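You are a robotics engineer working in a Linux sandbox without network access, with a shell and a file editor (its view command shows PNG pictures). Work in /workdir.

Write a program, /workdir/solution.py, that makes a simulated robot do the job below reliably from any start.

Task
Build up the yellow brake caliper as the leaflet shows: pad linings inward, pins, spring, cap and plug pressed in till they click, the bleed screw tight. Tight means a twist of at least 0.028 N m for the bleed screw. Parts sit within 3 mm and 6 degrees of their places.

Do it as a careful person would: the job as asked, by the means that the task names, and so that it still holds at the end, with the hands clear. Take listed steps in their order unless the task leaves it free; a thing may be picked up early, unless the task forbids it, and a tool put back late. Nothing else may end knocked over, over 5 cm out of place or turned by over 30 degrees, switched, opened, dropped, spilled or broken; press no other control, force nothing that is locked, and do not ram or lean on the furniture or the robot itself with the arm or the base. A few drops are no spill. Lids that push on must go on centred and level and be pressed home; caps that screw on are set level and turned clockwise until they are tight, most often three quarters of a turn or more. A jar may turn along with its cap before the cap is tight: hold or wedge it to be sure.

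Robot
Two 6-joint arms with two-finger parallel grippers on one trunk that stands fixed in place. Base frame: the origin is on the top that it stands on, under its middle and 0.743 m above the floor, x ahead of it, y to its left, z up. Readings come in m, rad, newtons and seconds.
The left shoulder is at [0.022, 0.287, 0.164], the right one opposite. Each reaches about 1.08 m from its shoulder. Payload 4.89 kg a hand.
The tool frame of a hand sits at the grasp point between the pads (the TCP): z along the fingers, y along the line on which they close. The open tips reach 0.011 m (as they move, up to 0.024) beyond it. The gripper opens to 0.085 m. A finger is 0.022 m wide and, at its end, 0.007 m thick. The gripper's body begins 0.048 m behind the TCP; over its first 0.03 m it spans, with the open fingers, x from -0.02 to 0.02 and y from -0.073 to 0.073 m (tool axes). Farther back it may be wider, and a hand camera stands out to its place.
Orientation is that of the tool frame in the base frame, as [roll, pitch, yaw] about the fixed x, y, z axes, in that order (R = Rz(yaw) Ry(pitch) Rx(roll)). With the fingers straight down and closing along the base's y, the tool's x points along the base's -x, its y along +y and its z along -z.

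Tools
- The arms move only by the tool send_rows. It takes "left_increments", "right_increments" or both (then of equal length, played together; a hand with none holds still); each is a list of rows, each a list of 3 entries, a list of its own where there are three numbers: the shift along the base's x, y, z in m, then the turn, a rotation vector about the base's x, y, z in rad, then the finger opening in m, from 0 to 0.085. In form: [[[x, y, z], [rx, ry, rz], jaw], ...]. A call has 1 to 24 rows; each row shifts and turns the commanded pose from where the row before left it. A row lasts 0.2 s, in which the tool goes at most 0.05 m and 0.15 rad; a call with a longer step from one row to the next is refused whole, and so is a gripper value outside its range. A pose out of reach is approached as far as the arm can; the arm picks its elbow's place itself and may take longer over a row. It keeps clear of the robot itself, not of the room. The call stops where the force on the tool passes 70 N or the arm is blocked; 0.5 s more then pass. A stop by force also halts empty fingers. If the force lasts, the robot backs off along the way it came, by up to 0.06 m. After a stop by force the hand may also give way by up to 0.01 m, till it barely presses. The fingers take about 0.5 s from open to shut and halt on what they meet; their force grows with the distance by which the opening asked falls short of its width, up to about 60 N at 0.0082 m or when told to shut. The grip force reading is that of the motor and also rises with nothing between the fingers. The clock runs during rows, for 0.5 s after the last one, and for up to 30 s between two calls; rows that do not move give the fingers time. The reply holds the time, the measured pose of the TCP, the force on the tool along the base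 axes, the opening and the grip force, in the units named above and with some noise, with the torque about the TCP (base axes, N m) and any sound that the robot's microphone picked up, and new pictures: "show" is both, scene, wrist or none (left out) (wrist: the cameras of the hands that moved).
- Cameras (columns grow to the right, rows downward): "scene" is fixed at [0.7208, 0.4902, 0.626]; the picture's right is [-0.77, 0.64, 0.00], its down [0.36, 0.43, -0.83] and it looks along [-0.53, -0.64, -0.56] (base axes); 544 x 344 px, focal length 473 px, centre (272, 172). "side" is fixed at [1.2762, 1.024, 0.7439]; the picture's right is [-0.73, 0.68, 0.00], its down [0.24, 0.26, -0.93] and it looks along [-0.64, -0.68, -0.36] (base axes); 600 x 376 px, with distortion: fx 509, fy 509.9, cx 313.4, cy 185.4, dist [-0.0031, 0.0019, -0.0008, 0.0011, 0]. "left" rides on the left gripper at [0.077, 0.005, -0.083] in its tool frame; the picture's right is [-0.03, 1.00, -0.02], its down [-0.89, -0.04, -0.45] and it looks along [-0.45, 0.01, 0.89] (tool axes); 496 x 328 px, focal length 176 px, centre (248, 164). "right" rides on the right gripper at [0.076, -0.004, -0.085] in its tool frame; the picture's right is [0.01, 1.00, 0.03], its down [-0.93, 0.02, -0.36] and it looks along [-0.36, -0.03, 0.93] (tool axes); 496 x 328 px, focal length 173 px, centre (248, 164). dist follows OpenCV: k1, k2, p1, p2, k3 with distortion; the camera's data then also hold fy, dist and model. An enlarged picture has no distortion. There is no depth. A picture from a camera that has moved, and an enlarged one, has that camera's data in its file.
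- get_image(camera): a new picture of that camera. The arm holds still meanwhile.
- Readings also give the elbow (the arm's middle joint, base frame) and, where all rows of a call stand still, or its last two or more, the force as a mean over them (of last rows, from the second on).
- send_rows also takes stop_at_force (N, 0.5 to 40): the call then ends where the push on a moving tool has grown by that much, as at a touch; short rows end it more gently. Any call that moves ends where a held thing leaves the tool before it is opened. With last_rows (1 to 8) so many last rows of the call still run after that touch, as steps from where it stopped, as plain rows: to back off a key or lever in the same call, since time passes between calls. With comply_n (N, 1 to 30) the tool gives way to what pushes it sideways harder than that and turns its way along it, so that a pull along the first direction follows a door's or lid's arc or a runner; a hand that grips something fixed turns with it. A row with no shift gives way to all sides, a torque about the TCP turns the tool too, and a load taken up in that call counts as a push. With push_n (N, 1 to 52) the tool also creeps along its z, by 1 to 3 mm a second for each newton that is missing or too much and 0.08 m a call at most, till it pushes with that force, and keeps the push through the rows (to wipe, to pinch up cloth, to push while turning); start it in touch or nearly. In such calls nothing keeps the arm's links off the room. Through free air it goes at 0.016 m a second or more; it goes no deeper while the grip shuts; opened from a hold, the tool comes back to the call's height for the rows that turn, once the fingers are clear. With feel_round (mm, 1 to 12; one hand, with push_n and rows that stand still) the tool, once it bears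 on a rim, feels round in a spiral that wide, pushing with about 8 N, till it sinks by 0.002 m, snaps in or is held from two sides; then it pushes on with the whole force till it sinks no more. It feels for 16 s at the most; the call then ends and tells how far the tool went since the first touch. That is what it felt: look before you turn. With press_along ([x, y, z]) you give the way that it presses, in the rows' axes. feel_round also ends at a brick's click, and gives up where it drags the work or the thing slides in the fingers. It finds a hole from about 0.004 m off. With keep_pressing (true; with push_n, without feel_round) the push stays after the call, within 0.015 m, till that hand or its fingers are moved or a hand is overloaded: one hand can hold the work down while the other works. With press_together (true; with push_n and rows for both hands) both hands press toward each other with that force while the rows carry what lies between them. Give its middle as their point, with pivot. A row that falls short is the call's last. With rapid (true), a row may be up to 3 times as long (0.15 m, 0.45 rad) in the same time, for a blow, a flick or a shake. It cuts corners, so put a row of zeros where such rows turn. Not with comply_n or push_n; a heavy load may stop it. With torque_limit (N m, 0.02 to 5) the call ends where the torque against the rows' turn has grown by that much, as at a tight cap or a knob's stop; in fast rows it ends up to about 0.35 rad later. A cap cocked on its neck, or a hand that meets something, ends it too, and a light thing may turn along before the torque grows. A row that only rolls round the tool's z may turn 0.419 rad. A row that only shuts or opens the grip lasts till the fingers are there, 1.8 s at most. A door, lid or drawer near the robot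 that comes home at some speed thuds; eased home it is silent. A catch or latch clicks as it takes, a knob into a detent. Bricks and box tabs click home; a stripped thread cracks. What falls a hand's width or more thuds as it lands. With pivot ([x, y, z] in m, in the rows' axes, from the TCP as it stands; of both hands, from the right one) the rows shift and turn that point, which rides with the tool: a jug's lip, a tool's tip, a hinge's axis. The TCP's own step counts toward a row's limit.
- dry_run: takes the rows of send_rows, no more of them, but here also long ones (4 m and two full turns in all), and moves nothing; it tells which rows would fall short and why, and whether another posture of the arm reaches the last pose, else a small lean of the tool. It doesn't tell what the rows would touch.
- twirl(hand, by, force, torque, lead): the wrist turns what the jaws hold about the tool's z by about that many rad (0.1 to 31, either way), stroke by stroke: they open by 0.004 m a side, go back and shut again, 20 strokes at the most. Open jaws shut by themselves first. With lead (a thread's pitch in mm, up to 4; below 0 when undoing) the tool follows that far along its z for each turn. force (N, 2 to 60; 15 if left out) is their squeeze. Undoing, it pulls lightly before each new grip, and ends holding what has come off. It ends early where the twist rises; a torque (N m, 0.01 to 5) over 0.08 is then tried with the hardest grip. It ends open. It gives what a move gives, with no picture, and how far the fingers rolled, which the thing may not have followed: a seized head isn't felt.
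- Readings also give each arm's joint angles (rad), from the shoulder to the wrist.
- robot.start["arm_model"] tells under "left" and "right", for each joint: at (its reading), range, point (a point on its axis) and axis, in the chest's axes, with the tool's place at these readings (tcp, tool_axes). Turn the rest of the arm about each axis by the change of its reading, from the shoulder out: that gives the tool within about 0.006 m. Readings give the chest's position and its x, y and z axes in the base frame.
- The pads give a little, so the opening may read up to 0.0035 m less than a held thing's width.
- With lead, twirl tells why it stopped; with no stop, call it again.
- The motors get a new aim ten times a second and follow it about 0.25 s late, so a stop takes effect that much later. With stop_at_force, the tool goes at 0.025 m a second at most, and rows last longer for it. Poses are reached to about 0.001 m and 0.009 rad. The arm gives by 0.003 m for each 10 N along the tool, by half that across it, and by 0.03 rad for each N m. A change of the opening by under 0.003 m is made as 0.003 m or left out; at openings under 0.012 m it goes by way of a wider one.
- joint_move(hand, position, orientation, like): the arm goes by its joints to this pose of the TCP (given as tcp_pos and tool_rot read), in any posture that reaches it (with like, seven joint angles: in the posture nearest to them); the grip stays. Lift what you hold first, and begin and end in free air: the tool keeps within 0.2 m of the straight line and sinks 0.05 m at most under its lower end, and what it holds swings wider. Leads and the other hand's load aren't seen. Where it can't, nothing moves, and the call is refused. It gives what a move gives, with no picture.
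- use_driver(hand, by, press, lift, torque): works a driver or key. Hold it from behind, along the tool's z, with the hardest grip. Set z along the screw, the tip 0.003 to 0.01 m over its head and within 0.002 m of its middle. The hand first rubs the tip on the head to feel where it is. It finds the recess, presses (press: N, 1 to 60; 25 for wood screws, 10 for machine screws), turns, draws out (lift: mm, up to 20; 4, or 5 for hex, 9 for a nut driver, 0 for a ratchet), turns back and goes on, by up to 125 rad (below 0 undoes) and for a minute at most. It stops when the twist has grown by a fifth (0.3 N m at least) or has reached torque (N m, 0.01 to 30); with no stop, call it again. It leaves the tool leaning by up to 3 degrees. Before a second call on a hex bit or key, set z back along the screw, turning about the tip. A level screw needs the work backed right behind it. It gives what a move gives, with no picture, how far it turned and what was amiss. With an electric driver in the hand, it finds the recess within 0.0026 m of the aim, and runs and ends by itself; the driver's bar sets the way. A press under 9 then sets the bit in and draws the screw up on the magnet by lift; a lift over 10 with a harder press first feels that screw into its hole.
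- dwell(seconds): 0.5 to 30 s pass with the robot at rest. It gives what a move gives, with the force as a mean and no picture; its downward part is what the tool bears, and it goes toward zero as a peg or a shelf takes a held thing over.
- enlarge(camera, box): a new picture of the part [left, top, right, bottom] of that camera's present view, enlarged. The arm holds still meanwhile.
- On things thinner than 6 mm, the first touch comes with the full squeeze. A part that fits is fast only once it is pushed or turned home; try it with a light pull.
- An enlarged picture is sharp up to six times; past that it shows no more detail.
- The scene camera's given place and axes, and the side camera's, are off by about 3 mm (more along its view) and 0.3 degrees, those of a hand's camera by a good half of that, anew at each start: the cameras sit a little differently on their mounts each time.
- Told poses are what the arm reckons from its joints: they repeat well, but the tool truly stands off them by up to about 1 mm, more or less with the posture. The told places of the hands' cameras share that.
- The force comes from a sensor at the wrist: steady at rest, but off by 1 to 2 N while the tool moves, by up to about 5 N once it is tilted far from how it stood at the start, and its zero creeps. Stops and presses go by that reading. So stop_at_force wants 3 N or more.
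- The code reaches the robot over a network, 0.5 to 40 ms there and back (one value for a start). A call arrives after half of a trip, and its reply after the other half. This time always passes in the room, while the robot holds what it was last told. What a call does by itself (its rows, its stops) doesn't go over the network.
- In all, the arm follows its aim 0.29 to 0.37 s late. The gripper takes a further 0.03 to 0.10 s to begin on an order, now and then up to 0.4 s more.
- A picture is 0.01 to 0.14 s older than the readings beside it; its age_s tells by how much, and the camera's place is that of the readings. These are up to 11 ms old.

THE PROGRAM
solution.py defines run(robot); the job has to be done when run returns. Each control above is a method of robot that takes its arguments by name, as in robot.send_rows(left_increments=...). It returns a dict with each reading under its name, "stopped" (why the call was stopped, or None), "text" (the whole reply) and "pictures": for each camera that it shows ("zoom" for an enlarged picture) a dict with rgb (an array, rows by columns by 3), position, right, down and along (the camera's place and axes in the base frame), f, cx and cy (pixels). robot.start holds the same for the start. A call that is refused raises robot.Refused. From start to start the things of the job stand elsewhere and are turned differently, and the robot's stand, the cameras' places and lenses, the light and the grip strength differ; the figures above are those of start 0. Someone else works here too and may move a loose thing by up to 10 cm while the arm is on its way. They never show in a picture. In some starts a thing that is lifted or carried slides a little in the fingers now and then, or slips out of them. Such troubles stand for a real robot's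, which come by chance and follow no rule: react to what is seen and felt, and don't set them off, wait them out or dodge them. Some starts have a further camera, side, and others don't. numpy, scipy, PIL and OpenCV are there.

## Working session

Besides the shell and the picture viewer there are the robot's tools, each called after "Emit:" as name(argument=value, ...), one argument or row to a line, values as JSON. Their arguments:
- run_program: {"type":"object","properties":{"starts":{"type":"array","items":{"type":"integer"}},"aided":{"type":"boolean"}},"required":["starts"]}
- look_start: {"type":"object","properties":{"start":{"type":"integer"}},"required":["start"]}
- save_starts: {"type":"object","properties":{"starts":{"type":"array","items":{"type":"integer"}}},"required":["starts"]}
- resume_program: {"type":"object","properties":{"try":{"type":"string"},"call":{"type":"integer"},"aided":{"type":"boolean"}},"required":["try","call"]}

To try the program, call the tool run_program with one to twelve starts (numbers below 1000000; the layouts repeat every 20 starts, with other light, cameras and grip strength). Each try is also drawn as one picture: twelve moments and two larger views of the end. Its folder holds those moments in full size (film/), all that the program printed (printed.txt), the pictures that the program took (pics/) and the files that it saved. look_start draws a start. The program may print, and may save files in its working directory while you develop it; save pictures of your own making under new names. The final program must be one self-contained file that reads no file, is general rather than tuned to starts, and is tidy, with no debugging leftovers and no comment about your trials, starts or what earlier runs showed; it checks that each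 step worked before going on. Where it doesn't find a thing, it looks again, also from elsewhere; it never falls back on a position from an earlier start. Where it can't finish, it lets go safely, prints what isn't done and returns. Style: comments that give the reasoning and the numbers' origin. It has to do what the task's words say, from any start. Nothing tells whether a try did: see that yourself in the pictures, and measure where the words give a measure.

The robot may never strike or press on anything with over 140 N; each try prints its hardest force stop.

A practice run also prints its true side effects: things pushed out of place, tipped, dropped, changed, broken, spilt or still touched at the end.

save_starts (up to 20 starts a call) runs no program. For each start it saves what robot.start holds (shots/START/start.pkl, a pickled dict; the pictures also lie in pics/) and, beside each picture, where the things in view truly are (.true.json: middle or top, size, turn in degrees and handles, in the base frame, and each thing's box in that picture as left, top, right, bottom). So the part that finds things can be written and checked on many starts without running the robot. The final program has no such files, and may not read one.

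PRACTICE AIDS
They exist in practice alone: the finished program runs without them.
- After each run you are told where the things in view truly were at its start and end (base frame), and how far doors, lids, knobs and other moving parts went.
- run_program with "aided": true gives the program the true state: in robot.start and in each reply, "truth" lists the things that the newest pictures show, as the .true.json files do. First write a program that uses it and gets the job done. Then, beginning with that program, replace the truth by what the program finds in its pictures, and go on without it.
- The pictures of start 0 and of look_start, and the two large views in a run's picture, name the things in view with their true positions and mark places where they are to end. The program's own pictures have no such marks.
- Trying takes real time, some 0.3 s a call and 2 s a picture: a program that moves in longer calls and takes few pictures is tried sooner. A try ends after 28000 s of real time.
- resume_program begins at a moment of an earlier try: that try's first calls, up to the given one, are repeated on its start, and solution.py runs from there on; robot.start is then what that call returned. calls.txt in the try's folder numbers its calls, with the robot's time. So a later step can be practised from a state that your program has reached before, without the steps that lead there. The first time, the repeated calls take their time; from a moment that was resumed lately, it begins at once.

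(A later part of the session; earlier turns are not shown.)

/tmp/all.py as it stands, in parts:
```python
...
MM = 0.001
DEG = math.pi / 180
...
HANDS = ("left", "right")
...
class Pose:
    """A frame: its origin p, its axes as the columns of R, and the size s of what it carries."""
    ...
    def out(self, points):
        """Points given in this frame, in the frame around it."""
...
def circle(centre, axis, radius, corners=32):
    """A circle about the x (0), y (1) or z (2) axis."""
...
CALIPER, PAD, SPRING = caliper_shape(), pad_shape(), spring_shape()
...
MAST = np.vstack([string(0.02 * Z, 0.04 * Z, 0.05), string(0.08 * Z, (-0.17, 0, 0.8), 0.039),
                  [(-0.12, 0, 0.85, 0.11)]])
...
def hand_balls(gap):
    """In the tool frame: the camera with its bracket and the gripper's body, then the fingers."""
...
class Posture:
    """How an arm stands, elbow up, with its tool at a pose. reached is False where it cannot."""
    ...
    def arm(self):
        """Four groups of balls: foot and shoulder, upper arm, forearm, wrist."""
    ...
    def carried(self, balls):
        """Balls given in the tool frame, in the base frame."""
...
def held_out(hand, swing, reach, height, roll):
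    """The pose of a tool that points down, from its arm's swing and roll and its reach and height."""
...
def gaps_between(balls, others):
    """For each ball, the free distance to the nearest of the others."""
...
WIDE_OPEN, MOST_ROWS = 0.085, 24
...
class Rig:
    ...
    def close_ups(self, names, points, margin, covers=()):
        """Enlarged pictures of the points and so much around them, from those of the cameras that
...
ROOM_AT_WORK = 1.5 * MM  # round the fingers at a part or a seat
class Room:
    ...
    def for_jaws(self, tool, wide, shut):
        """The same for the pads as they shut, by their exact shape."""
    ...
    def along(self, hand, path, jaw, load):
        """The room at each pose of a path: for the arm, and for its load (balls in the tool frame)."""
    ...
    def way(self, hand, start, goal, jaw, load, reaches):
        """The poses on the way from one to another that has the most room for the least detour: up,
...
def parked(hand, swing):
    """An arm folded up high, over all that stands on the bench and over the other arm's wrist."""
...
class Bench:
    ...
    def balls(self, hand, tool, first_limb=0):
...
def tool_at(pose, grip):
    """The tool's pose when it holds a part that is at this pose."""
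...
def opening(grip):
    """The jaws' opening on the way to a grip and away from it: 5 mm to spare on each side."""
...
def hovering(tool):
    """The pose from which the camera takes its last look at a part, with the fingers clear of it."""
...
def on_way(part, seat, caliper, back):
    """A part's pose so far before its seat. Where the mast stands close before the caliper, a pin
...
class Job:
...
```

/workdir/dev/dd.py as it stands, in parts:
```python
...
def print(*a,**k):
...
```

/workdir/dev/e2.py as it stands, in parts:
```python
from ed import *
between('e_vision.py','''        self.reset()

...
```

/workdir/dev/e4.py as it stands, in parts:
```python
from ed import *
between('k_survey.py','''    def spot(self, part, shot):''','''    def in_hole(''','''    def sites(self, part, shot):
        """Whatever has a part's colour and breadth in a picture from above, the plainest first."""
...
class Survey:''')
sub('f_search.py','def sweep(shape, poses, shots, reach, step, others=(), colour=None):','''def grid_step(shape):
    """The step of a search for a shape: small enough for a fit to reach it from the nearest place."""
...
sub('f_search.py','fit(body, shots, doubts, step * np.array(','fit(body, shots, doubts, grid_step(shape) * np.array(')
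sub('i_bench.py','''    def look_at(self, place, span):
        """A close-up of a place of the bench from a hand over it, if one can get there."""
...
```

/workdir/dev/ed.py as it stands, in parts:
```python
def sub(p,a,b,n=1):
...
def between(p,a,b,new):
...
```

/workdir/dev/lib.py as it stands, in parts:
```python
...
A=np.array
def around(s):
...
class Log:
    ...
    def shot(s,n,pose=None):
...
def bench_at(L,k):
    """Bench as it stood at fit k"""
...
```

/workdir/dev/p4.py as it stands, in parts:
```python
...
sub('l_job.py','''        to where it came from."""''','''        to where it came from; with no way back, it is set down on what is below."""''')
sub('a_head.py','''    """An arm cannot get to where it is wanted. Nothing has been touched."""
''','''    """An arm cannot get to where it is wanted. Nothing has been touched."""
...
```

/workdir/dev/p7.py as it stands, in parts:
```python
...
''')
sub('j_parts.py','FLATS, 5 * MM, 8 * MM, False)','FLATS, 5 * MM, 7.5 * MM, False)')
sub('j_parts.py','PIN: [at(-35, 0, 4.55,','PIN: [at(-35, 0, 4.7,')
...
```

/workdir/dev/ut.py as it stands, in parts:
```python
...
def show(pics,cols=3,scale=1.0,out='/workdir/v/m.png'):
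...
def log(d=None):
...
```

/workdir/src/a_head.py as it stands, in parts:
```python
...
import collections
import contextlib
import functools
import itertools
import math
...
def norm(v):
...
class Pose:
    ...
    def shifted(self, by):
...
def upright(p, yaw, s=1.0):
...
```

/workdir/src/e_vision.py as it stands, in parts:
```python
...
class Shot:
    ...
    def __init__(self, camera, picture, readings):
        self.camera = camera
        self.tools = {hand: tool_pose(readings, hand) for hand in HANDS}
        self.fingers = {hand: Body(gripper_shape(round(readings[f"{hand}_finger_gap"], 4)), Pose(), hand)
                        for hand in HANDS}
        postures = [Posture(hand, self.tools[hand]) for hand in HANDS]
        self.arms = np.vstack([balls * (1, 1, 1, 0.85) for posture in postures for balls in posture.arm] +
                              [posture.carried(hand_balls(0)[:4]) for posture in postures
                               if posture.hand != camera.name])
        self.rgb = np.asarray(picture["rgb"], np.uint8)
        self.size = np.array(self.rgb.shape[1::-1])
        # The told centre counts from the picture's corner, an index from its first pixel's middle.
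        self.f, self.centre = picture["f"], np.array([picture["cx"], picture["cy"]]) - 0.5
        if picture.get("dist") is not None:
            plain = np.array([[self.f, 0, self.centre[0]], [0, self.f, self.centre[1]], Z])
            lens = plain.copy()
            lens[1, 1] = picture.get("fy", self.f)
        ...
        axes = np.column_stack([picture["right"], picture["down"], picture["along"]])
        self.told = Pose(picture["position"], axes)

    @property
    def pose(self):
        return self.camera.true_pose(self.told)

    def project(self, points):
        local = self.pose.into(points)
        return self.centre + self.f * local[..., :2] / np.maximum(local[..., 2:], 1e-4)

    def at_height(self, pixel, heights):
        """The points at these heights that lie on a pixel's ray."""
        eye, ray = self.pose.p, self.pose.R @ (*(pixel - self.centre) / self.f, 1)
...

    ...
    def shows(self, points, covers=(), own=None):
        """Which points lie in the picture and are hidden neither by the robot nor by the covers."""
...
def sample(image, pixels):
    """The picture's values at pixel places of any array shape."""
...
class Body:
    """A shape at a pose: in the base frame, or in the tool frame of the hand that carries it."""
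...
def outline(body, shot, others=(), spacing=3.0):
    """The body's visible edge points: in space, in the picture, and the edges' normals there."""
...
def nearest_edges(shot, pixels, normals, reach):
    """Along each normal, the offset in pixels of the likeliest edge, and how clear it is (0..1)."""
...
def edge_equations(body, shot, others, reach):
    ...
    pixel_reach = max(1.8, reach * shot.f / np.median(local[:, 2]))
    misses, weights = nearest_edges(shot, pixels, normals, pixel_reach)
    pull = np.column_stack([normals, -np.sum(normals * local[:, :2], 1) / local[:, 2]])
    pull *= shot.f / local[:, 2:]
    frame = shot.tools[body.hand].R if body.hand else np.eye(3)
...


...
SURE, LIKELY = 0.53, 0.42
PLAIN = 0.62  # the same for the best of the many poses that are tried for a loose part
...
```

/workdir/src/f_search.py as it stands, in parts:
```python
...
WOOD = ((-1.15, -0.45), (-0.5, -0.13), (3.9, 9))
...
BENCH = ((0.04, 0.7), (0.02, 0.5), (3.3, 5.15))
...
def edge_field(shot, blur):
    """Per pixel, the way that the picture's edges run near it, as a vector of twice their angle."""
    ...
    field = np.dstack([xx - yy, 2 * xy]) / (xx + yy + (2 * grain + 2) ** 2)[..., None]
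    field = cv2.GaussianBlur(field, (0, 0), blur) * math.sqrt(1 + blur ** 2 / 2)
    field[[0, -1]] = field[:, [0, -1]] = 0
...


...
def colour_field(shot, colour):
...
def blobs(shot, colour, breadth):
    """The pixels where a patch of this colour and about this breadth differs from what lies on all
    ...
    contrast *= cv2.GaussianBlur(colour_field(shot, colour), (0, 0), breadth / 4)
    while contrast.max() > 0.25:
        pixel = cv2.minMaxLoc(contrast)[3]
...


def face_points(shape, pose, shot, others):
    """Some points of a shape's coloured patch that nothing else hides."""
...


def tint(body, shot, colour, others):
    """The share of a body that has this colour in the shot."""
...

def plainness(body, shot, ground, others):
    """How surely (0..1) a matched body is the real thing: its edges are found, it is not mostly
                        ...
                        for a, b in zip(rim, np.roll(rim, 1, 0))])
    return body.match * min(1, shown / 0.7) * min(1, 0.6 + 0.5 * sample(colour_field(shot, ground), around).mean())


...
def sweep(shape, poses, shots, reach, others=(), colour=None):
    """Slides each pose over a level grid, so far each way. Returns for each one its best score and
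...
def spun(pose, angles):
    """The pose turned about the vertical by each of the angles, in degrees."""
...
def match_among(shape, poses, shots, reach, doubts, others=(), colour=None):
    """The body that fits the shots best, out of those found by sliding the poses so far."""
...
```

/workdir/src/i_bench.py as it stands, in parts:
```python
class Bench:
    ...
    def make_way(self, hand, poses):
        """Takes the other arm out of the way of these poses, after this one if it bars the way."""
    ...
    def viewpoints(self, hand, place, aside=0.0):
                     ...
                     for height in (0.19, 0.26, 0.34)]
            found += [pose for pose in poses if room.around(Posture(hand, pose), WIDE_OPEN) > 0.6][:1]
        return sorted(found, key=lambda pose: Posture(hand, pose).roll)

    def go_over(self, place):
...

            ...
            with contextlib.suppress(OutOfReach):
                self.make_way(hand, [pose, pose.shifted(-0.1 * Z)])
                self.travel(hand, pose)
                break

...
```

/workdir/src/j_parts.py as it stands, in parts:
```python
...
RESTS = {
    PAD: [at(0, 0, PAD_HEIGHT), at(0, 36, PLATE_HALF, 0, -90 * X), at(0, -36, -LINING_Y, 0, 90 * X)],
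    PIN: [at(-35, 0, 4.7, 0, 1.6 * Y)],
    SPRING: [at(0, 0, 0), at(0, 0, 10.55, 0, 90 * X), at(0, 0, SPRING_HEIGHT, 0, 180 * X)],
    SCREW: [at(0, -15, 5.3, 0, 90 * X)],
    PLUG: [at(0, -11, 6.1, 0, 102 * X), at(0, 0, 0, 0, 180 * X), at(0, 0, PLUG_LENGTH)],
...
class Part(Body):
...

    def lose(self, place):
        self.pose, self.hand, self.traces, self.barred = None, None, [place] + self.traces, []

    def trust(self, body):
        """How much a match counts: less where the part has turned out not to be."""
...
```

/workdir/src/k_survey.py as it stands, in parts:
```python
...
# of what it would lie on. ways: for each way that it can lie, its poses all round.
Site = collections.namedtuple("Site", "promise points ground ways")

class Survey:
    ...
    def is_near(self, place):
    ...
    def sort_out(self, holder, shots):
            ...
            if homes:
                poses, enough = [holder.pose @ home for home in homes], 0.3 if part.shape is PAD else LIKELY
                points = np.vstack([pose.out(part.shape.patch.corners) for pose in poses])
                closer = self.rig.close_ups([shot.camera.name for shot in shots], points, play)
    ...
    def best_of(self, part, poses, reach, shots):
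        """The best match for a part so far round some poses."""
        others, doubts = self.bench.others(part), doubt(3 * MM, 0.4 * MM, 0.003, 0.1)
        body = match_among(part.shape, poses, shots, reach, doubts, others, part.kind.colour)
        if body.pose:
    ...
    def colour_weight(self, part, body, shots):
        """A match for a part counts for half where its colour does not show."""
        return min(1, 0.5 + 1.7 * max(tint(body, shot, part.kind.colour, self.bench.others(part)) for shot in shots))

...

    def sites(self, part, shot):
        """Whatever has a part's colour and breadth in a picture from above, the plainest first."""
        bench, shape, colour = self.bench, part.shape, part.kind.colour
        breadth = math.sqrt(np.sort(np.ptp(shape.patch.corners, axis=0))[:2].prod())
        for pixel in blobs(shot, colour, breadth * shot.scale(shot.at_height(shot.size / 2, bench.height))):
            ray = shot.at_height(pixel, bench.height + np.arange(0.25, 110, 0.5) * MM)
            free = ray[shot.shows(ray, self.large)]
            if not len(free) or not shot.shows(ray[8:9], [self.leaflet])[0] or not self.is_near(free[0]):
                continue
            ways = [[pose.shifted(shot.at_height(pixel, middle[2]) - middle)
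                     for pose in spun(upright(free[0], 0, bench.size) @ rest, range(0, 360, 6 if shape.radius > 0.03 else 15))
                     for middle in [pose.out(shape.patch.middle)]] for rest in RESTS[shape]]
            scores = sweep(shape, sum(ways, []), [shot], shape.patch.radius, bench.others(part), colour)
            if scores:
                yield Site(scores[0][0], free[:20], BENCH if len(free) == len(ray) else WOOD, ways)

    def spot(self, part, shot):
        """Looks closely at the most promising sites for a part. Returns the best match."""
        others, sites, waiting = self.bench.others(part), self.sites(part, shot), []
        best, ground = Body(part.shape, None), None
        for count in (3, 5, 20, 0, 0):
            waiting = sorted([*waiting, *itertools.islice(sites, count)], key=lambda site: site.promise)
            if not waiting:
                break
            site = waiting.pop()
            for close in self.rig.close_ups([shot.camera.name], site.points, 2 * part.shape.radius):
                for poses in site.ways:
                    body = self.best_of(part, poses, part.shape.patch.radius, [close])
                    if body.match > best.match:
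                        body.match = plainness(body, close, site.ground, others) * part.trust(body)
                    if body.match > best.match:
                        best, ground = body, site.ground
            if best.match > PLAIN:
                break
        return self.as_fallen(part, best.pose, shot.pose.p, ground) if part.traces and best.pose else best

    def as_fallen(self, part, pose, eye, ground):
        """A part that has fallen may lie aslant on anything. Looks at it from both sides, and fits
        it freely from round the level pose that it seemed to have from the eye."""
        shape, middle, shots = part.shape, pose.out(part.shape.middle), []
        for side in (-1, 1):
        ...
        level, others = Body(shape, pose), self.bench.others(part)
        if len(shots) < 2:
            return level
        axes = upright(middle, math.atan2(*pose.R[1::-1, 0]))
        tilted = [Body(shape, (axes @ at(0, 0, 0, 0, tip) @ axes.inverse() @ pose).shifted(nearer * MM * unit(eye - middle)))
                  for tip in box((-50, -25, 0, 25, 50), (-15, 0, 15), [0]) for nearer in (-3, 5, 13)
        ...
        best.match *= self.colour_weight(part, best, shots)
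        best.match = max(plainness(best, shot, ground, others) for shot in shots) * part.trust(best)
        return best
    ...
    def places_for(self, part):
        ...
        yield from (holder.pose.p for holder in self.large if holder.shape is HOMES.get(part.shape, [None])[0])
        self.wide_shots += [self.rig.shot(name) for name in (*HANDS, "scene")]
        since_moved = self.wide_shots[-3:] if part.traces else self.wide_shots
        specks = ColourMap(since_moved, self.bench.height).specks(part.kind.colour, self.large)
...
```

View /workdir/v/m.png

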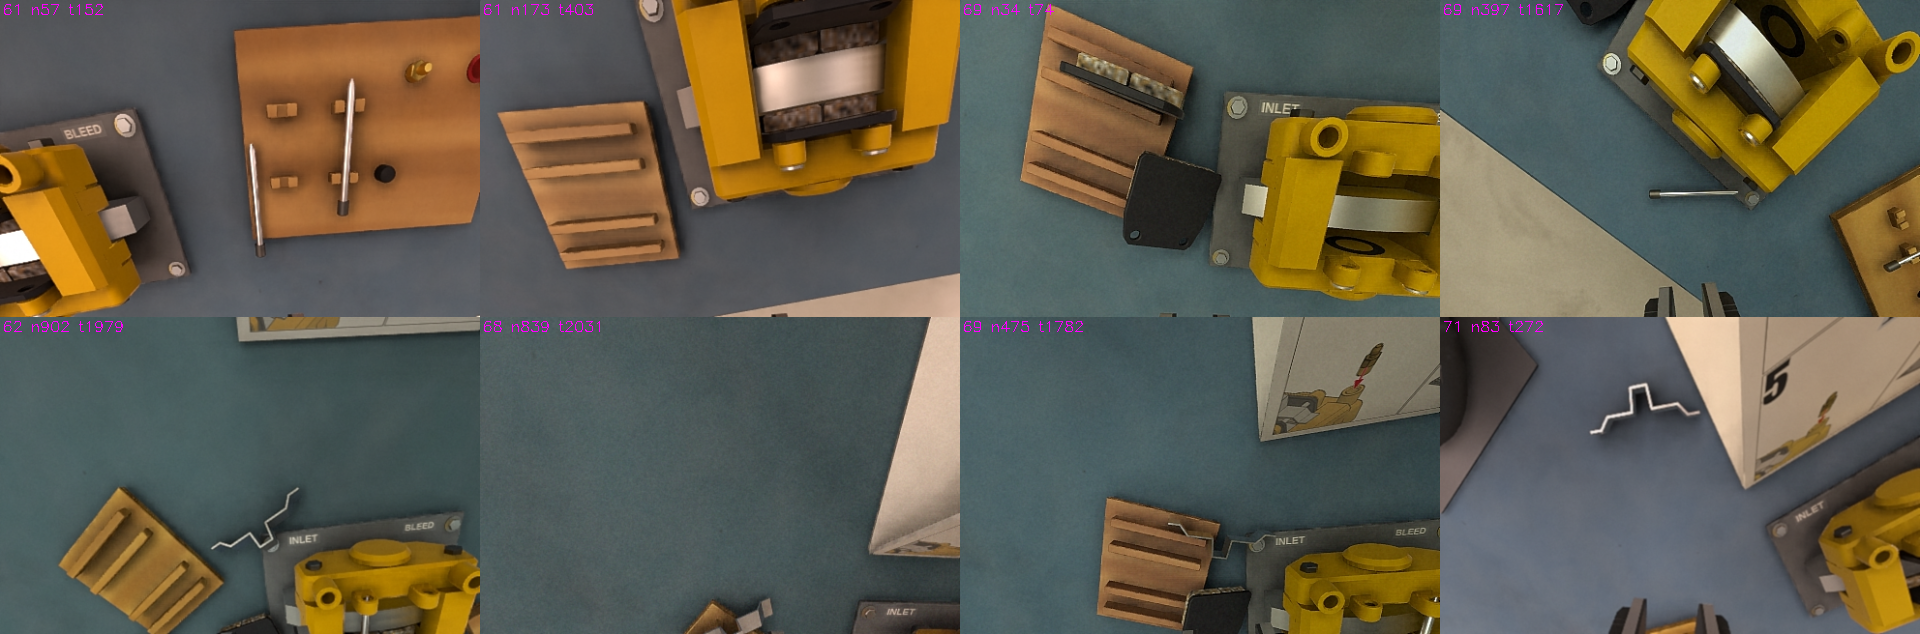

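```bash
cd /workdir/dev; cat >> lib.py <<'EOF'
def job_at(L,k):
    """a Job without a robot, as things stood at fit k"""
    B,cal,b=bench_at(L,k); R=type('R',(),{})
    global Rig; real=Rig; fake=B.rig; fake.first_shots=[]; Rig=lambda r:fake; J=Job(None); Rig=real
    J.bench.height,J.bench.size=B.height,B.size
    for t in B.things:
        u=next((u for u in J.bench.things[::-1] if u.shape is t.shape and not u.pose),None)
        if u: u.pose=t.pose
    J.survey.wide_shots=[L.shot(n) for n in range(9) if L.S[n]['cam']!='side' and L.S[n]['f']<600]
    J.survey.calibrated=set(HANDS)
    part=next((p for p in J.parts if p.shape is b.shape and not p.pose),None)
    return J,part,b
EOF
cat > t44.py <<'EOF'
from lib import *
import time
def P(p,e,s): return Pose(A(p)*MM,Rotation.from_euler('xyz',e,degrees=True).as_matrix(),s)
for s,k,p,e in ((67,109,[504.9,-117.7,3.6],[90.0,-0.1,99.6]),(68,119,[548.0,-262.9,12.9],[90.0,-0.0,138.1]),(62,126,[563.8,-259.0,9.3],[95.6,-7.2,110.9]),(71,2807,[253.0,-282.8,8.5],[90.0,0.0,-122.5]),(68,4659,[422.5,-388.1,19.7],[-11.2,-18.7,-76.4])):
    L=Log(f'044_start{s}'); J,part,b=job_at(L,k); part.pose=P(p,e,J.bench.size); print(s,part.name,J.bench.height,J.bench.size)
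    for h in HANDS:
        room=J.bench.room(h,but=part,alone=True); out=[]
        for g in part.kind.grips:
            t=tool_at(part.pose,g)
            if t.lean<100*DEG: continue
            seat=tool_at(on_way(part,part.seat,J.caliper,g.short),g)
            out.append('%.0f:%.1f/%.1f/j%.1f/s%.1f'%(180-t.lean/DEG,room.around(Posture(h,t),opening(g),ROOM_AT_WORK),room.around(Posture(h,hovering(t)),opening(g),ROOM_AT_WORK),room.for_jaws(t,opening(g),g.width),room.around(Posture(h,seat),opening(g),ROOM_AT_WORK)))
        print(' ',h,*out[:12])
EOF
python t44.py
```

```text
67 back pad -0.008148322915421568 1.0165491684240597
  left 65:-2.2/1.0/j1.0/s1.0 55:-2.0/1.0/j1.0/s1.0 45:-1.5/1.0/j1.0/s0.5 0:-0.4/1.0/j1.0/s-9.0 65:-2.4/-1.3/j1.0/s1.0 55:-2.0/0.2/j1.0/s1.0 45:-1.5/1.0/j1.0/s0.5 0:-0.4/1.0/j1.0/s-4.3
  right 65:-3.3/-3.4/j1.0/s1.0 55:-3.2/-3.3/j1.0/s-0.3 45:-2.8/-3.0/j1.0/s-2.2 0:-0.7/-0.1/j1.0/s-4.3 65:-9.0/-9.0/j1.0/s-9.0 55:-9.0/-9.0/j1.0/s-9.0 45:-9.0/-9.0/j1.0/s-9.0 0:-0.7/-0.1/j1.0/s-9.0
68 back pad 0.0007444390030008642 1.0355737192788272
  left 65:-2.7/-3.7/j0.9/s1.0 55:-2.9/-3.0/j0.9/s-1.0 45:-3.7/-2.8/j0.9/s-2.4 0:-1.9/1.0/j0.9/s-4.1 65:-2.7/-3.7/j0.9/s1.0 55:-2.9/-3.0/j0.9/s-1.0 45:-3.7/-2.8/j0.9/s-2.4 0:-1.9/1.0/j0.9/s-9.0
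  right 65:-2.7/-3.7/j0.9/s0.4 55:-2.9/-3.0/j0.9/s-1.8 45:-3.7/-2.8/j0.9/s-2.4 0:-1.9/1.0/j0.9/s-4.1 65:-2.7/-3.7/j0.9/s0.4 55:-2.9/-3.0/j0.9/s-1.8 45:-3.7/-2.8/j0.9/s-2.4 0:-1.9/1.0/j0.9/s-9.0
62 back pad -0.004905130746373904 0.9986491465458249
  left 71:-9.0/-9.0/j1.0/s1.0 61:-9.0/-9.0/j1.0/s0.8 51:-9.0/-9.0/j1.0/s0.2 9:-2.8/-2.4/j1.0/s-4.2 71:-9.0/-9.0/j1.0/s1.0 61:-9.0/-9.0/j1.0/s0.8 51:-9.0/-9.0/j1.0/s0.2 9:-2.8/-2.4/j1.0/s-9.0
  right 71:-3.1/-3.2/j1.0/s1.0 61:-3.1/-3.1/j1.0/s0.8 51:-3.1/-3.1/j1.0/s-0.4 9:-2.8/-2.1/j1.0/s-4.2 71:-3.1/-3.2/j1.0/s1.0 61:-3.1/-3.1/j1.0/s0.8 51:-3.1/-3.1/j1.0/s-0.4 9:-2.8/-2.1/j1.0/s-9.0
71 spring -0.0023189840431004733 0.993877536137613
  left 78:-4.7/-4.2/j1.0/s1.0 68:-2.0/-2.1/j1.0/s1.0 78:-4.7/-4.2/j1.0/s1.0 68:-2.6/-2.1/j1.0/s1.0 65:-1.6/-2.2/j1.0/s1.0 55:-0.3/-1.7/j1.0/s-0.3 45:0.7/-0.6/j1.0/s-2.5 0:-2.4/-1.4/j1.0/s-2.7 65:-2.2/-2.2/j1.0/s1.0 55:-1.0/-1.7/j1.0/s-0.3 45:0.2/-0.6/j1.0/s-2.5 0:-2.4/-1.4/j1.0/s-9.0
  right 78:-9.0/0.4/j1.0/s1.0 68:-9.0/1.0/j1.0/s1.0 78:-9.0/-3.3/j1.0/s1.0 68:-9.0/-1.7/j1.0/s1.0 65:-9.0/1.0/j1.0/s1.0 55:-9.0/1.0/j1.0/s-0.8 45:-9.0/-9.0/j1.0/s-2.3 0:-9.0/-1.4/j1.0/s-2.7 65:-9.0/-1.1/j1.0/s1.0 55:-9.0/0.5/j1.0/s-0.8 45:-9.0/-9.0/j1.0/s-2.3 0:-9.0/-1.4/j1.0/s-9.0
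68 spring 0.0008806510419993678 1.0355737229125979
  left 22:-7.7/1.0/j-3.8/s1.0 29:-4.5/1.0/j-3.8/s1.0 19:-7.8/1.0/j-3.8/s1.0 38:-4.1/0.6/j-3.8/s1.0 21:-5.4/1.0/j-3.8/s1.0 22:-7.7/1.0/j-3.8/s1.0 19:-7.8/1.0/j-3.8/s1.0 29:-4.5/1.0/j-3.8/s1.0 21:-5.4/1.0/j-3.8/s1.0 38:-4.1/0.6/j-3.8/s1.0 22:0.7/1.0/j-0.8/s1.0 13:1.0/1.0/j-1.2/s1.0
  right 22:-7.7/-9.0/j-3.8/s1.0 29:-9.0/-9.0/j-3.8/s1.0 19:-7.8/1.0/j-3.8/s1.0 38:-9.0/-9.0/j-3.8/s1.0 21:-5.4/0.1/j-3.8/s1.0 22:-7.7/1.0/j-3.8/s1.0 19:-7.8/1.0/j-3.8/s1.0 29:-4.5/1.0/j-3.8/s1.0 21:-5.4/0.1/j-3.8/s1.0 38:-4.1/1.0/j-3.8/s1.0 22:0.7/1.0/j-0.8/s1.0 13:1.0/1.0/j-1.2/s1.0
```

```bash
cd /workdir; n=$(grep -n "passed its limit" runs/044_start69/trace.txt | head -1 | cut -d: -f1); sed -n "1,$((n+2))p" runs/044_start69/trace.txt | grep -v "fit#" | tail -9 | cut -c1-200; grep "right_way_round LEAFLET" runs/044_start69/trace.txt | cut -c1-140;  sed -n "1,$n"p runs/044_start69/trace.txt | grep -E "fit#.*(follow|CALIPER)" | tail -5 | cut -c1-140;  sed -n "1,$n"p runs/044_start69/trace.txt | grep -E "fit#" | tail -1 | cut -c1-40
```

```text
3551.8  way right [ 1.21  0.27  0.6  -1.5 ] [ 0.3   0.27  0.6  -1.5 ] room [1. 1.] top 0.60 n 9
3554.4 travel fold r 9  [278.4, -211.8, 600.6] F [1.4, 0.1, 0.4] gap 18.8 0.0 
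3554.4  way left [ 0.3   0.27  0.6  -1.5 ] [ 1.2   0.63  0.26 -0.37] None
3554.4  way right [ 0.3   0.27  0.6  -1.5 ] [ 1.8   0.27  0.6  -1.5 ] room [1. 1.] top 0.60 n 20
3559.3 make_way travel r 20  [-131.8, -188.2, 600.6] F [1.5, -0.1, 0.2] gap 18.8 0.1 
3559.3  way left [ 0.3   0.27  0.6  -1.5 ] [ 1.2   0.57  0.26 -2.73] room [-0.13  1.  ] top 0.59 n 20
3564.0 go_over travel l 20  [141.0, -160.7, 289.4] F [1.5, 1.4, 4.1] gap 26.8 0.1 {'stopped': 'stopped in row 20 (left hand): the force on the tool passed its limit at 70 N (the readings are from afte
3564.0 PRINT spring: stopped in row 20 (left hand): the force on the tool passed its limit at 70 N (the readings are from after the stop); the commanded pose is now the measured one
3564.0  way left [ 1.2   0.57  0.29 -2.72] [ 1.    0.72  0.19 -2.92] room [1. 1.] top 0.35 n 15
  11.8  fit#14 right_way_round LEAFLET [189.2, -33.0, 3.7] [0.0, -0.0, -88.3] s1.015 d[-1.6, -0.4, 2.3] m0.53 n2286 ['sc0', 'ri1', 'le2', 'l
  11.8  fit#15 right_way_round LEAFLET [190.8, -32.5, 1.3] [0.0, -0.0, 91.5] s1.013 d[-0.1, 0.0, -0.1] m0.84 n1758 ['sc0', 'ri1', 'le2', 'le
3277.5  fit#8071 close_look CALIPER [448.2, -160.2, 1.1] [0.1, -0.0, 87.8] s1.013 d[0.8, -1.3, 0.6] m0.70 n1973 ['sc804']
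3277.5  fit#8072 close_look CALIPER [447.5, -158.2, 0.8] [0.1, -0.0, 87.8] s1.013 d[0.1, 0.7, 0.3] m0.67 n1977 ['si805']
3345.6  fit#8239 follow BLOCK [433.5, 131.5, 0.2] [0.0, -0.0, 72.7] s1.013 d[-0.4, -0.1, 0.1] m0.80 n242 ['le818']
3391.3  fit#8326 follow BLOCK [433.3, 131.5, 0.2] [0.0, -0.0, 72.6] s1.013 d[-0.2, 0.1, 0.0] m0.97 n168 ['le825']
3422.7  fit#8437 follow RACK [397.4, -353.2, -0.2] [0.0, 0.0, -109.8] s1.013 d[0.1, -0.1, 0.0] m0.74 n491 ['le834']
3450.2  fit#8791 match_among SPRING [223
```

```bash
cd /workdir/dev; cat > t45.py <<'EOF'
from lib import *
L=Log('044_start69'); J,part,b=job_at(L,8791); B=J.bench
h='left'; tools={'left':held_out(h,0.3,0.27,0.6,-1.5),'right':parked('right',1.8)}; B.rig.tool=lambda h:tools[h]
room=B.room(h); goal=held_out(h,1.2,0.57,0.261,-2.73)
path=room.way(h,tools[h],goal,0.027,np.zeros((0,4)),lambda *a:True)
print(room.along(h,path,0.027,np.zeros((0,4)))[:,0].round(2))
for p in path[-6:]:
    po=Posture(h,p); print(p.p.round(3))
    for name,g in zip(('upper','fore','wrist','hand'),[*po.arm[1:],po.carried(hand_balls(0.027))]):
        print('   ',name,'things %.3f mast %.3f other %.3f'%((room.tree.query(g[:,:3])[0]-g[:,3]).min(),gaps_between(g,MAST).min(),gaps_between(g,B.balls('right',tools['right'])).min()),end='')
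    print()
n=[n for n,q in enumerate(L.S) if q['read']['clock']>3564 and q['cam']=='scene' and q['f']<600]
print(n[:3],[L.S[m]['read']['clock'] for m in n[:3]])
show([L.shot(8).rgb]+[L.shot(m).rgb for m in [[n for n,q in enumerate(L.S) if q['read']['clock']<3564 and q['cam']=='scene' and q['f']<600][-1]]+n[:1]],3)
EOF
python t45.py; grep -m1 "passed its limit" ../runs/044_start69/trace.txt | cut -c180-600
```

```text
[ 1.    1.    1.    1.    1.    1.    1.    1.    1.    1.    1.    1.    1.    1.    1.    1.    1.    0.25 -0.12 -0.12]
[ 0.166 -0.137  0.376]
    upper things 0.161 mast 0.203 other 0.354    fore things 0.275 mast 0.161 other 0.151    wrist things 0.198 mast 0.153 other 0.147    hand things 0.087 mast 0.211 other 0.242
[ 0.142 -0.16   0.361]
    upper things 0.164 mast 0.192 other 0.343    fore things 0.266 mast 0.144 other 0.132    wrist things 0.181 mast 0.135 other 0.127    hand things 0.071 mast 0.199 other 0.236
[ 0.142 -0.16   0.328]
    upper things 0.164 mast 0.192 other 0.344    fore things 0.253 mast 0.136 other 0.148    wrist things 0.148 mast 0.128 other 0.144    hand things 0.038 mast 0.193 other 0.218
[ 0.142 -0.16   0.294]
    upper things 0.163 mast 0.190 other 0.342    fore things 0.219 mast 0.129 other 0.169    wrist things 0.114 mast 0.120 other 0.165    hand things 0.005 mast 0.187 other 0.202
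[ 0.142 -0.16   0.261]
    upper things 0.161 mast 0.186 other 0.338    fore things 0.186 mast 0.122 other 0.192    wrist things 0.081 mast 0.113 other 0.188    hand things -0.002 mast 0.181 other 0.186
[ 0.142 -0.16   0.261]
    upper things 0.161 mast 0.186 other 0.338    fore things 0.186 mast 0.122 other 0.192    wrist things 0.081 mast 0.113 other 0.188    hand things -0.002 mast 0.181 other 0.186
[876] [3606.2]
eadings are from after the stop); the commanded pose is now the measured one'}
```

View /workdir/v/m.png

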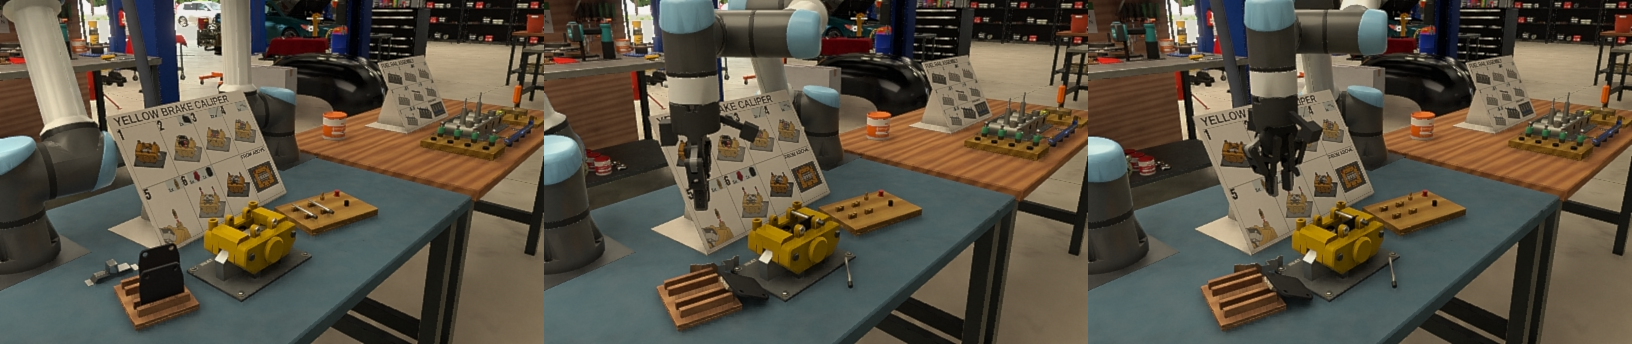

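```bash
cd /workdir/dev; sed -n 1,32p ../src/a_head.py; cat > e5.py <<'EOF'
from ed import *
sub('i_bench.py','''            found += [pose for pose in poses if room.around(Posture(hand, pose), WIDE_OPEN) > 0.6][:1]
''','''            found += [pose for pose in poses
                      if min(room.around(Posture(hand, pose), jaw) for jaw in (0, WIDE_OPEN)) > 0.6][:1]
''')
sub('i_bench.py','''                self.make_way(hand, [pose, pose.shifted(-0.1 * Z)])
''','''                self.make_way(hand, [pose, pose.shifted(-0.1 * Z)])
''')
sub('a_head.py','import contextlib\n','import contextlib\nimport copy\n')
sub('e_vision.py','''        self.told = Pose(picture["position"], axes)
''','''        self.told = Pose(picture["position"], axes)
        self.heed = np.ones((1, 1), np.float32)  # per pixel, how much an edge there counts
''')
sub('e_vision.py','''    misses, weights = nearest_edges(shot, pixels, normals, pixel_reach)
''','''    misses, weights = nearest_edges(shot, pixels, normals, pixel_reach)
    weights *= sample(shot.heed, pixels + misses[:, None] * normals)
''')
sub('f_search.py','''    field = cv2.GaussianBlur(field, (0, 0), blur)''','''    field = cv2.GaussianBlur(field * shot.heed[..., None], (0, 0), blur)''')
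between('f_search.py','''    while contrast.max() > 0.25:''','''def face_points''','''    return brightest(contrast, 0.25, 1.3 * breadth)


def strays(shot, radius):
    """The pixels round which the most edges lie within this radius."""
    return brightest(cv2.GaussianBlur(np.linalg.norm(edge_field(shot, 1.5), axis=2) ** 2, (0, 0), radius / 3), 0.01, radius)


def brightest(image, least, apart):
    while image.max() > least:
        pixel = cv2.minMaxLoc(image)[3]
        yield np.array(pixel, float)
        cv2.circle(image, pixel, round(apart), 0, -1)


def unexplained(shot, things):
    """The shot, with the edges of known things set aside."""
    rest = copy.copy(shot)
    rest.heed = np.ones(shot.rgb.shape[:2], np.float32)
    for thing in things:
        for point, pixel, _ in zip(*outline(thing, shot, things)):
            cv2.circle(rest.heed, pixel.round().astype(int).tolist(), 2 + int(0.7 * MM * shot.scale(point)), 0, -1)
    return rest


''')
between('k_survey.py','''    def sites(self''','''    def as_fallen(''','''    def sites(self, part, shot):
        """Whatever has a part's colour and breadth in a picture from above, the plainest first. A
        long part that has fallen is better told by edges that belong to nothing else."""
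        bench, shape = self.bench, part.shape
        scale, is_long = shot.scale(shot.at_height(shot.size / 2, bench.height)), shape.radius > 0.03
        if is_long and part.traces:
            sign, pixels = shape, strays(shot, shape.radius * scale)
        else:
            breadth = math.sqrt(np.sort(np.ptp(shape.patch.corners, axis=0))[:2].prod())
            sign, pixels = shape.patch, blobs(shot, part.kind.colour, breadth * scale)
        for pixel in pixels:
            ray = shot.at_height(pixel, bench.height + np.arange(0.25, 110, 0.5) * MM)
            free = ray[shot.shows(ray, self.large)]
            if not len(free) or not shot.shows(ray[8:9], [self.leaflet])[0] or not self.is_near(free[0]):
                continue
            stands = spun(upright(free[0], 0, bench.size), range(0, 360, 6 if is_long else 15))
            ways = [[pose.shifted(shot.at_height(pixel, middle[2]) - middle) for stand in stands
                     for pose in [stand @ rest] for middle in [pose.out(sign.middle)]] for rest in RESTS[shape]]
            for promise, _ in sweep(shape, sum(ways, []), [shot], sign.radius, bench.others(part), part.colour)[:1]:
                yield Site(promise, free[:20], sign.radius, BENCH if len(free) == len(ray) else WOOD, ways)

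    def spot(self, part, shot):
        """Looks closely at the most promising sites for a part. Returns the best match."""
        others, best, waiting = self.bench.others(part), Body(part.shape, None), []
        sites = self.sites(part, unexplained(shot, others))
        for count in (2, 4, 0) if part.traces and part.shape.radius > 0.03 else (3, 5, 20, 0, 0):
            waiting = sorted([*waiting, *itertools.islice(sites, count)], key=lambda site: site.promise)
            if not waiting or best.match > PLAIN:
                break
            site = waiting.pop()
            for close in self.rig.close_ups([shot.camera.name], site.points, 2 * part.shape.radius):
                close = unexplained(close, others)
                for poses in site.ways:
                    body = self.best_of(part, poses, site.reach, [close])
                    if body.match > best.match:
                        body.match = plainness(body, close, [site.ground], others) * part.trust(body)
                    best = max(best, body, key=lambda body: body.match)
        return self.as_fallen(part, best.pose, shot.pose.p) if part.traces and best.match > 0.15 else best

''')
sub('k_survey.py','def as_fallen(self, part, pose, eye, ground):','def as_fallen(self, part, pose, eye):')
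sub('k_survey.py','''        if len(shots) < 2:
            return level
''','''        if len(shots) < 2:
            return level
        shots = [unexplained(shot, others) for shot in shots]
''')
sub('k_survey.py','plainness(best, shot, ground, others)','plainness(best, shot, [BENCH, WOOD], others)')
sub('k_survey.py','"promise points ground ways"','"promise points reach ground ways"')
sub('f_search.py','def plainness(body, shot, ground, others):','def plainness(body, shot, grounds, others):')
sub('f_search.py','''    return body.match * min(1, shown / 0.7) * min(1, 0.6 + 0.5 * sample(colour_field(shot, ground), around).mean())''','''    on_ground = sum(sample(colour_field(shot, ground), around).mean() for ground in grounds)
    return body.match * min(1, shown / 0.7) * min(1, 0.6 + 0.5 * on_ground)''')
sub('k_survey.py','body = match_among(part.shape, poses, shots, reach, doubts, others, part.kind.colour)','body = match_among(part.shape, poses, shots, reach, doubts, others, part.colour)')
sub('k_survey.py','''        return min(1, 0.5 + 1.7 * max(tint(body, shot, part.kind.colour, self.bench.others(part)) for shot in shots))''','''        if not part.colour:
            return 1
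        return min(1, 0.5 + 1.7 * max(tint(body, shot, part.colour, self.bench.others(part)) for shot in shots))''')
sub('j_parts.py','''    def lose(self, place):''','''    @property
    def colour(self):
        """The colour to look for. The spring shines only while it stands as it was laid out."""
        return None if self.shape is SPRING and self.traces else self.kind.colour

    def lose(self, place):''')
sub('k_survey.py','''                poses, enough = [holder.pose @ home for home in homes], 0.3 if part.shape is PAD else LIKELY
''','''                poses = [holder.pose @ home for home in homes]
                enough = SURE if part.traces else 0.3 if part.shape is PAD else LIKELY
''')
sub('k_survey.py','''        self.wide_shots += [self.rig.shot(name) for name in (*HANDS, "scene")]
        since_moved''','''        yield from (place + 0.13 * way for place in part.traces[:1] for way in (X, -X, Y, -Y))
        self.wide_shots += [self.rig.shot(name) for name in (*HANDS, "scene")]
        since_moved''')
EOF
python e5.py
cat > t46.py <<'EOF'
from lib import *
import time
ims=[]
for s,n,name in ((61,57,'first pin'),(69,34,'back pad'),(69,397,'first pin'),(62,902,'spring'),(68,839,'spring'),(69,475,'spring'),(71,83,'spring'),(61,173,'first pin')):
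    L=Log(f'044_start{s}'); k=min(i for i,f in enumerate(L.F) if f['shots'] and f['shots'][0]>=n and f['caller']=='match_among')
    J,part,b=job_at(L,k); shot=L.shot(n); part.traces=[shot.pose.p]
    J.rig.close_ups=lambda *a:[shot]; J.survey.as_fallen=lambda part,pose,eye:None
    S=J.survey; t=time.time(); log=[]; st=S.sites
    def sites(p,sh):
        for x in st(p,sh): log.append((round(x.promise),(x.points[0]*1000).round().tolist())); yield x
    S.sites=sites
    pl=plainness; res=[]
    def plainness(b,*a): m=pl(b,*a); res.append((m,b)); return m
    S.spot(part,shot); plainness=pl
    m,b=max(res,key=lambda r:r[0],default=(0,None)); print(s,part.name,round(m,2),round(time.time()-t,1),log)
    u=unexplained(shot,J.bench.others(part)); im=(shot.rgb*(0.4+0.6*u.heed[...,None])).astype(np.uint8)
    if b:
        for p in outline(b,shot)[1]: cv2.circle(im,p.round().astype(int).tolist(),1,(0,255,0),-1)
    ims.append(im)
show(ims,4)
EOF
python t46.py
```

```text
"""Builds up the yellow brake caliper: pads, pins, spring, bleed screw, inlet plug, dust cap."""
import collections
import contextlib
import functools
import itertools
import math

import cv2
import numpy as np
from scipy.spatial import ConvexHull, cKDTree
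from scipy.spatial.distance import cdist
from scipy.spatial.transform import Rotation

MM = 0.001
DEG = math.pi / 180
X, Y, Z = np.eye(3)
ZERO = np.zeros(3)
HANDS = ("left", "right")
OTHER = {"left": "right", "right": "left"}


class Trouble(Exception):
    """A step did not work out as it should; the text says what was seen or felt."""


class OutOfReach(Trouble):
    """An arm cannot get to where it is wanted. Nothing has been touched."""


# A picture that shows too little of a thing can also leave the arithmetic with nothing to work on.
MISHAPS = (Trouble, ValueError, IndexError)

61 first pin 0 4.3 [(634, [488.0, 134.0, 14.0]), (233, [491.0, 21.0, 41.0]), (490, [447.0, 135.0, 14.0]), (116, [442.0, 209.0, 14.0]), (308, [482.0, 210.0, 14.0]), (267, [433.0, 4.0, 1.0])]
69 back pad 0 13.3 [(386, [444.0, -232.0, 45.0]), (378, [435.0, -372.0, 12.0]), (272, [372.0, -299.0, 14.0]), (430, [383.0, -223.0, 6.0]), (183, [415.0, -187.0, 99.0]), (440, [422.0, -324.0, 12.0])]
69 first pin 0 3.4 [(76, [445.0, -192.0, 70.0]), (545, [558.0, -132.0, 1.0]), (80, [447.0, -122.0, 70.0]), (52, [447.0, -162.0, 74.0]), (226, [527.0, -94.0, 1.0]), (71, [487.0, -278.0, 1.0])]
62 back pad 0 14.8 [(168, [387.0, -363.0, 23.0]), (843, [406.0, -279.0, -4.0]), (376, [388.0, -227.0, -4.0]), (137, [416.0, -424.0, 8.0]), (302, [435.0, -317.0, 23.0]), (168, [429.0, -120.0, 77.0])]
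68 spring 0 28.0 [(15, [335.0, -256.0, 1.0]), (26, [386.0, -337.0, 1.0]), (21, [379.0, -397.0, 1.0]), (21, [293.0, -233.0, 3.0]), (7, [221.0, -240.0, 1.0]), (12, [251.0, -262.0, 1.0])]
69 back pad 0 14.2 [(374, [345.0, -350.0, 13.0]), (288, [417.0, -295.0, 1.0]), (334, [357.0, -301.0, 13.0]), (285, [412.0, -367.0, 23.0]), (223, [399.0, -228.0, 69.0]), (144, [405.0, -177.0, 83.0])]
71 spring 0 26.8 [(42, [239.0, -273.0, -2.0]), (17, [152.0, -426.0, -2.0]), (55, [274.0, -245.0, -2.0]), (68, [227.0, -318.0, -2.0]), (26, [160.0, -340.0, -2.0]), (25, [428.0, -202.0, 4.0])]Traceback (most recent call last):
  File "/workdir/dev/t46.py", line 6, in <module>
    J,part,b=job_at(L,k); shot=L.shot(n); part.traces=[shot.pose.p]
                                          ^^^^^^^^^^^
AttributeError: 'NoneType' object has no attribute 'traces' and no __dict__ for setting new attributes
```

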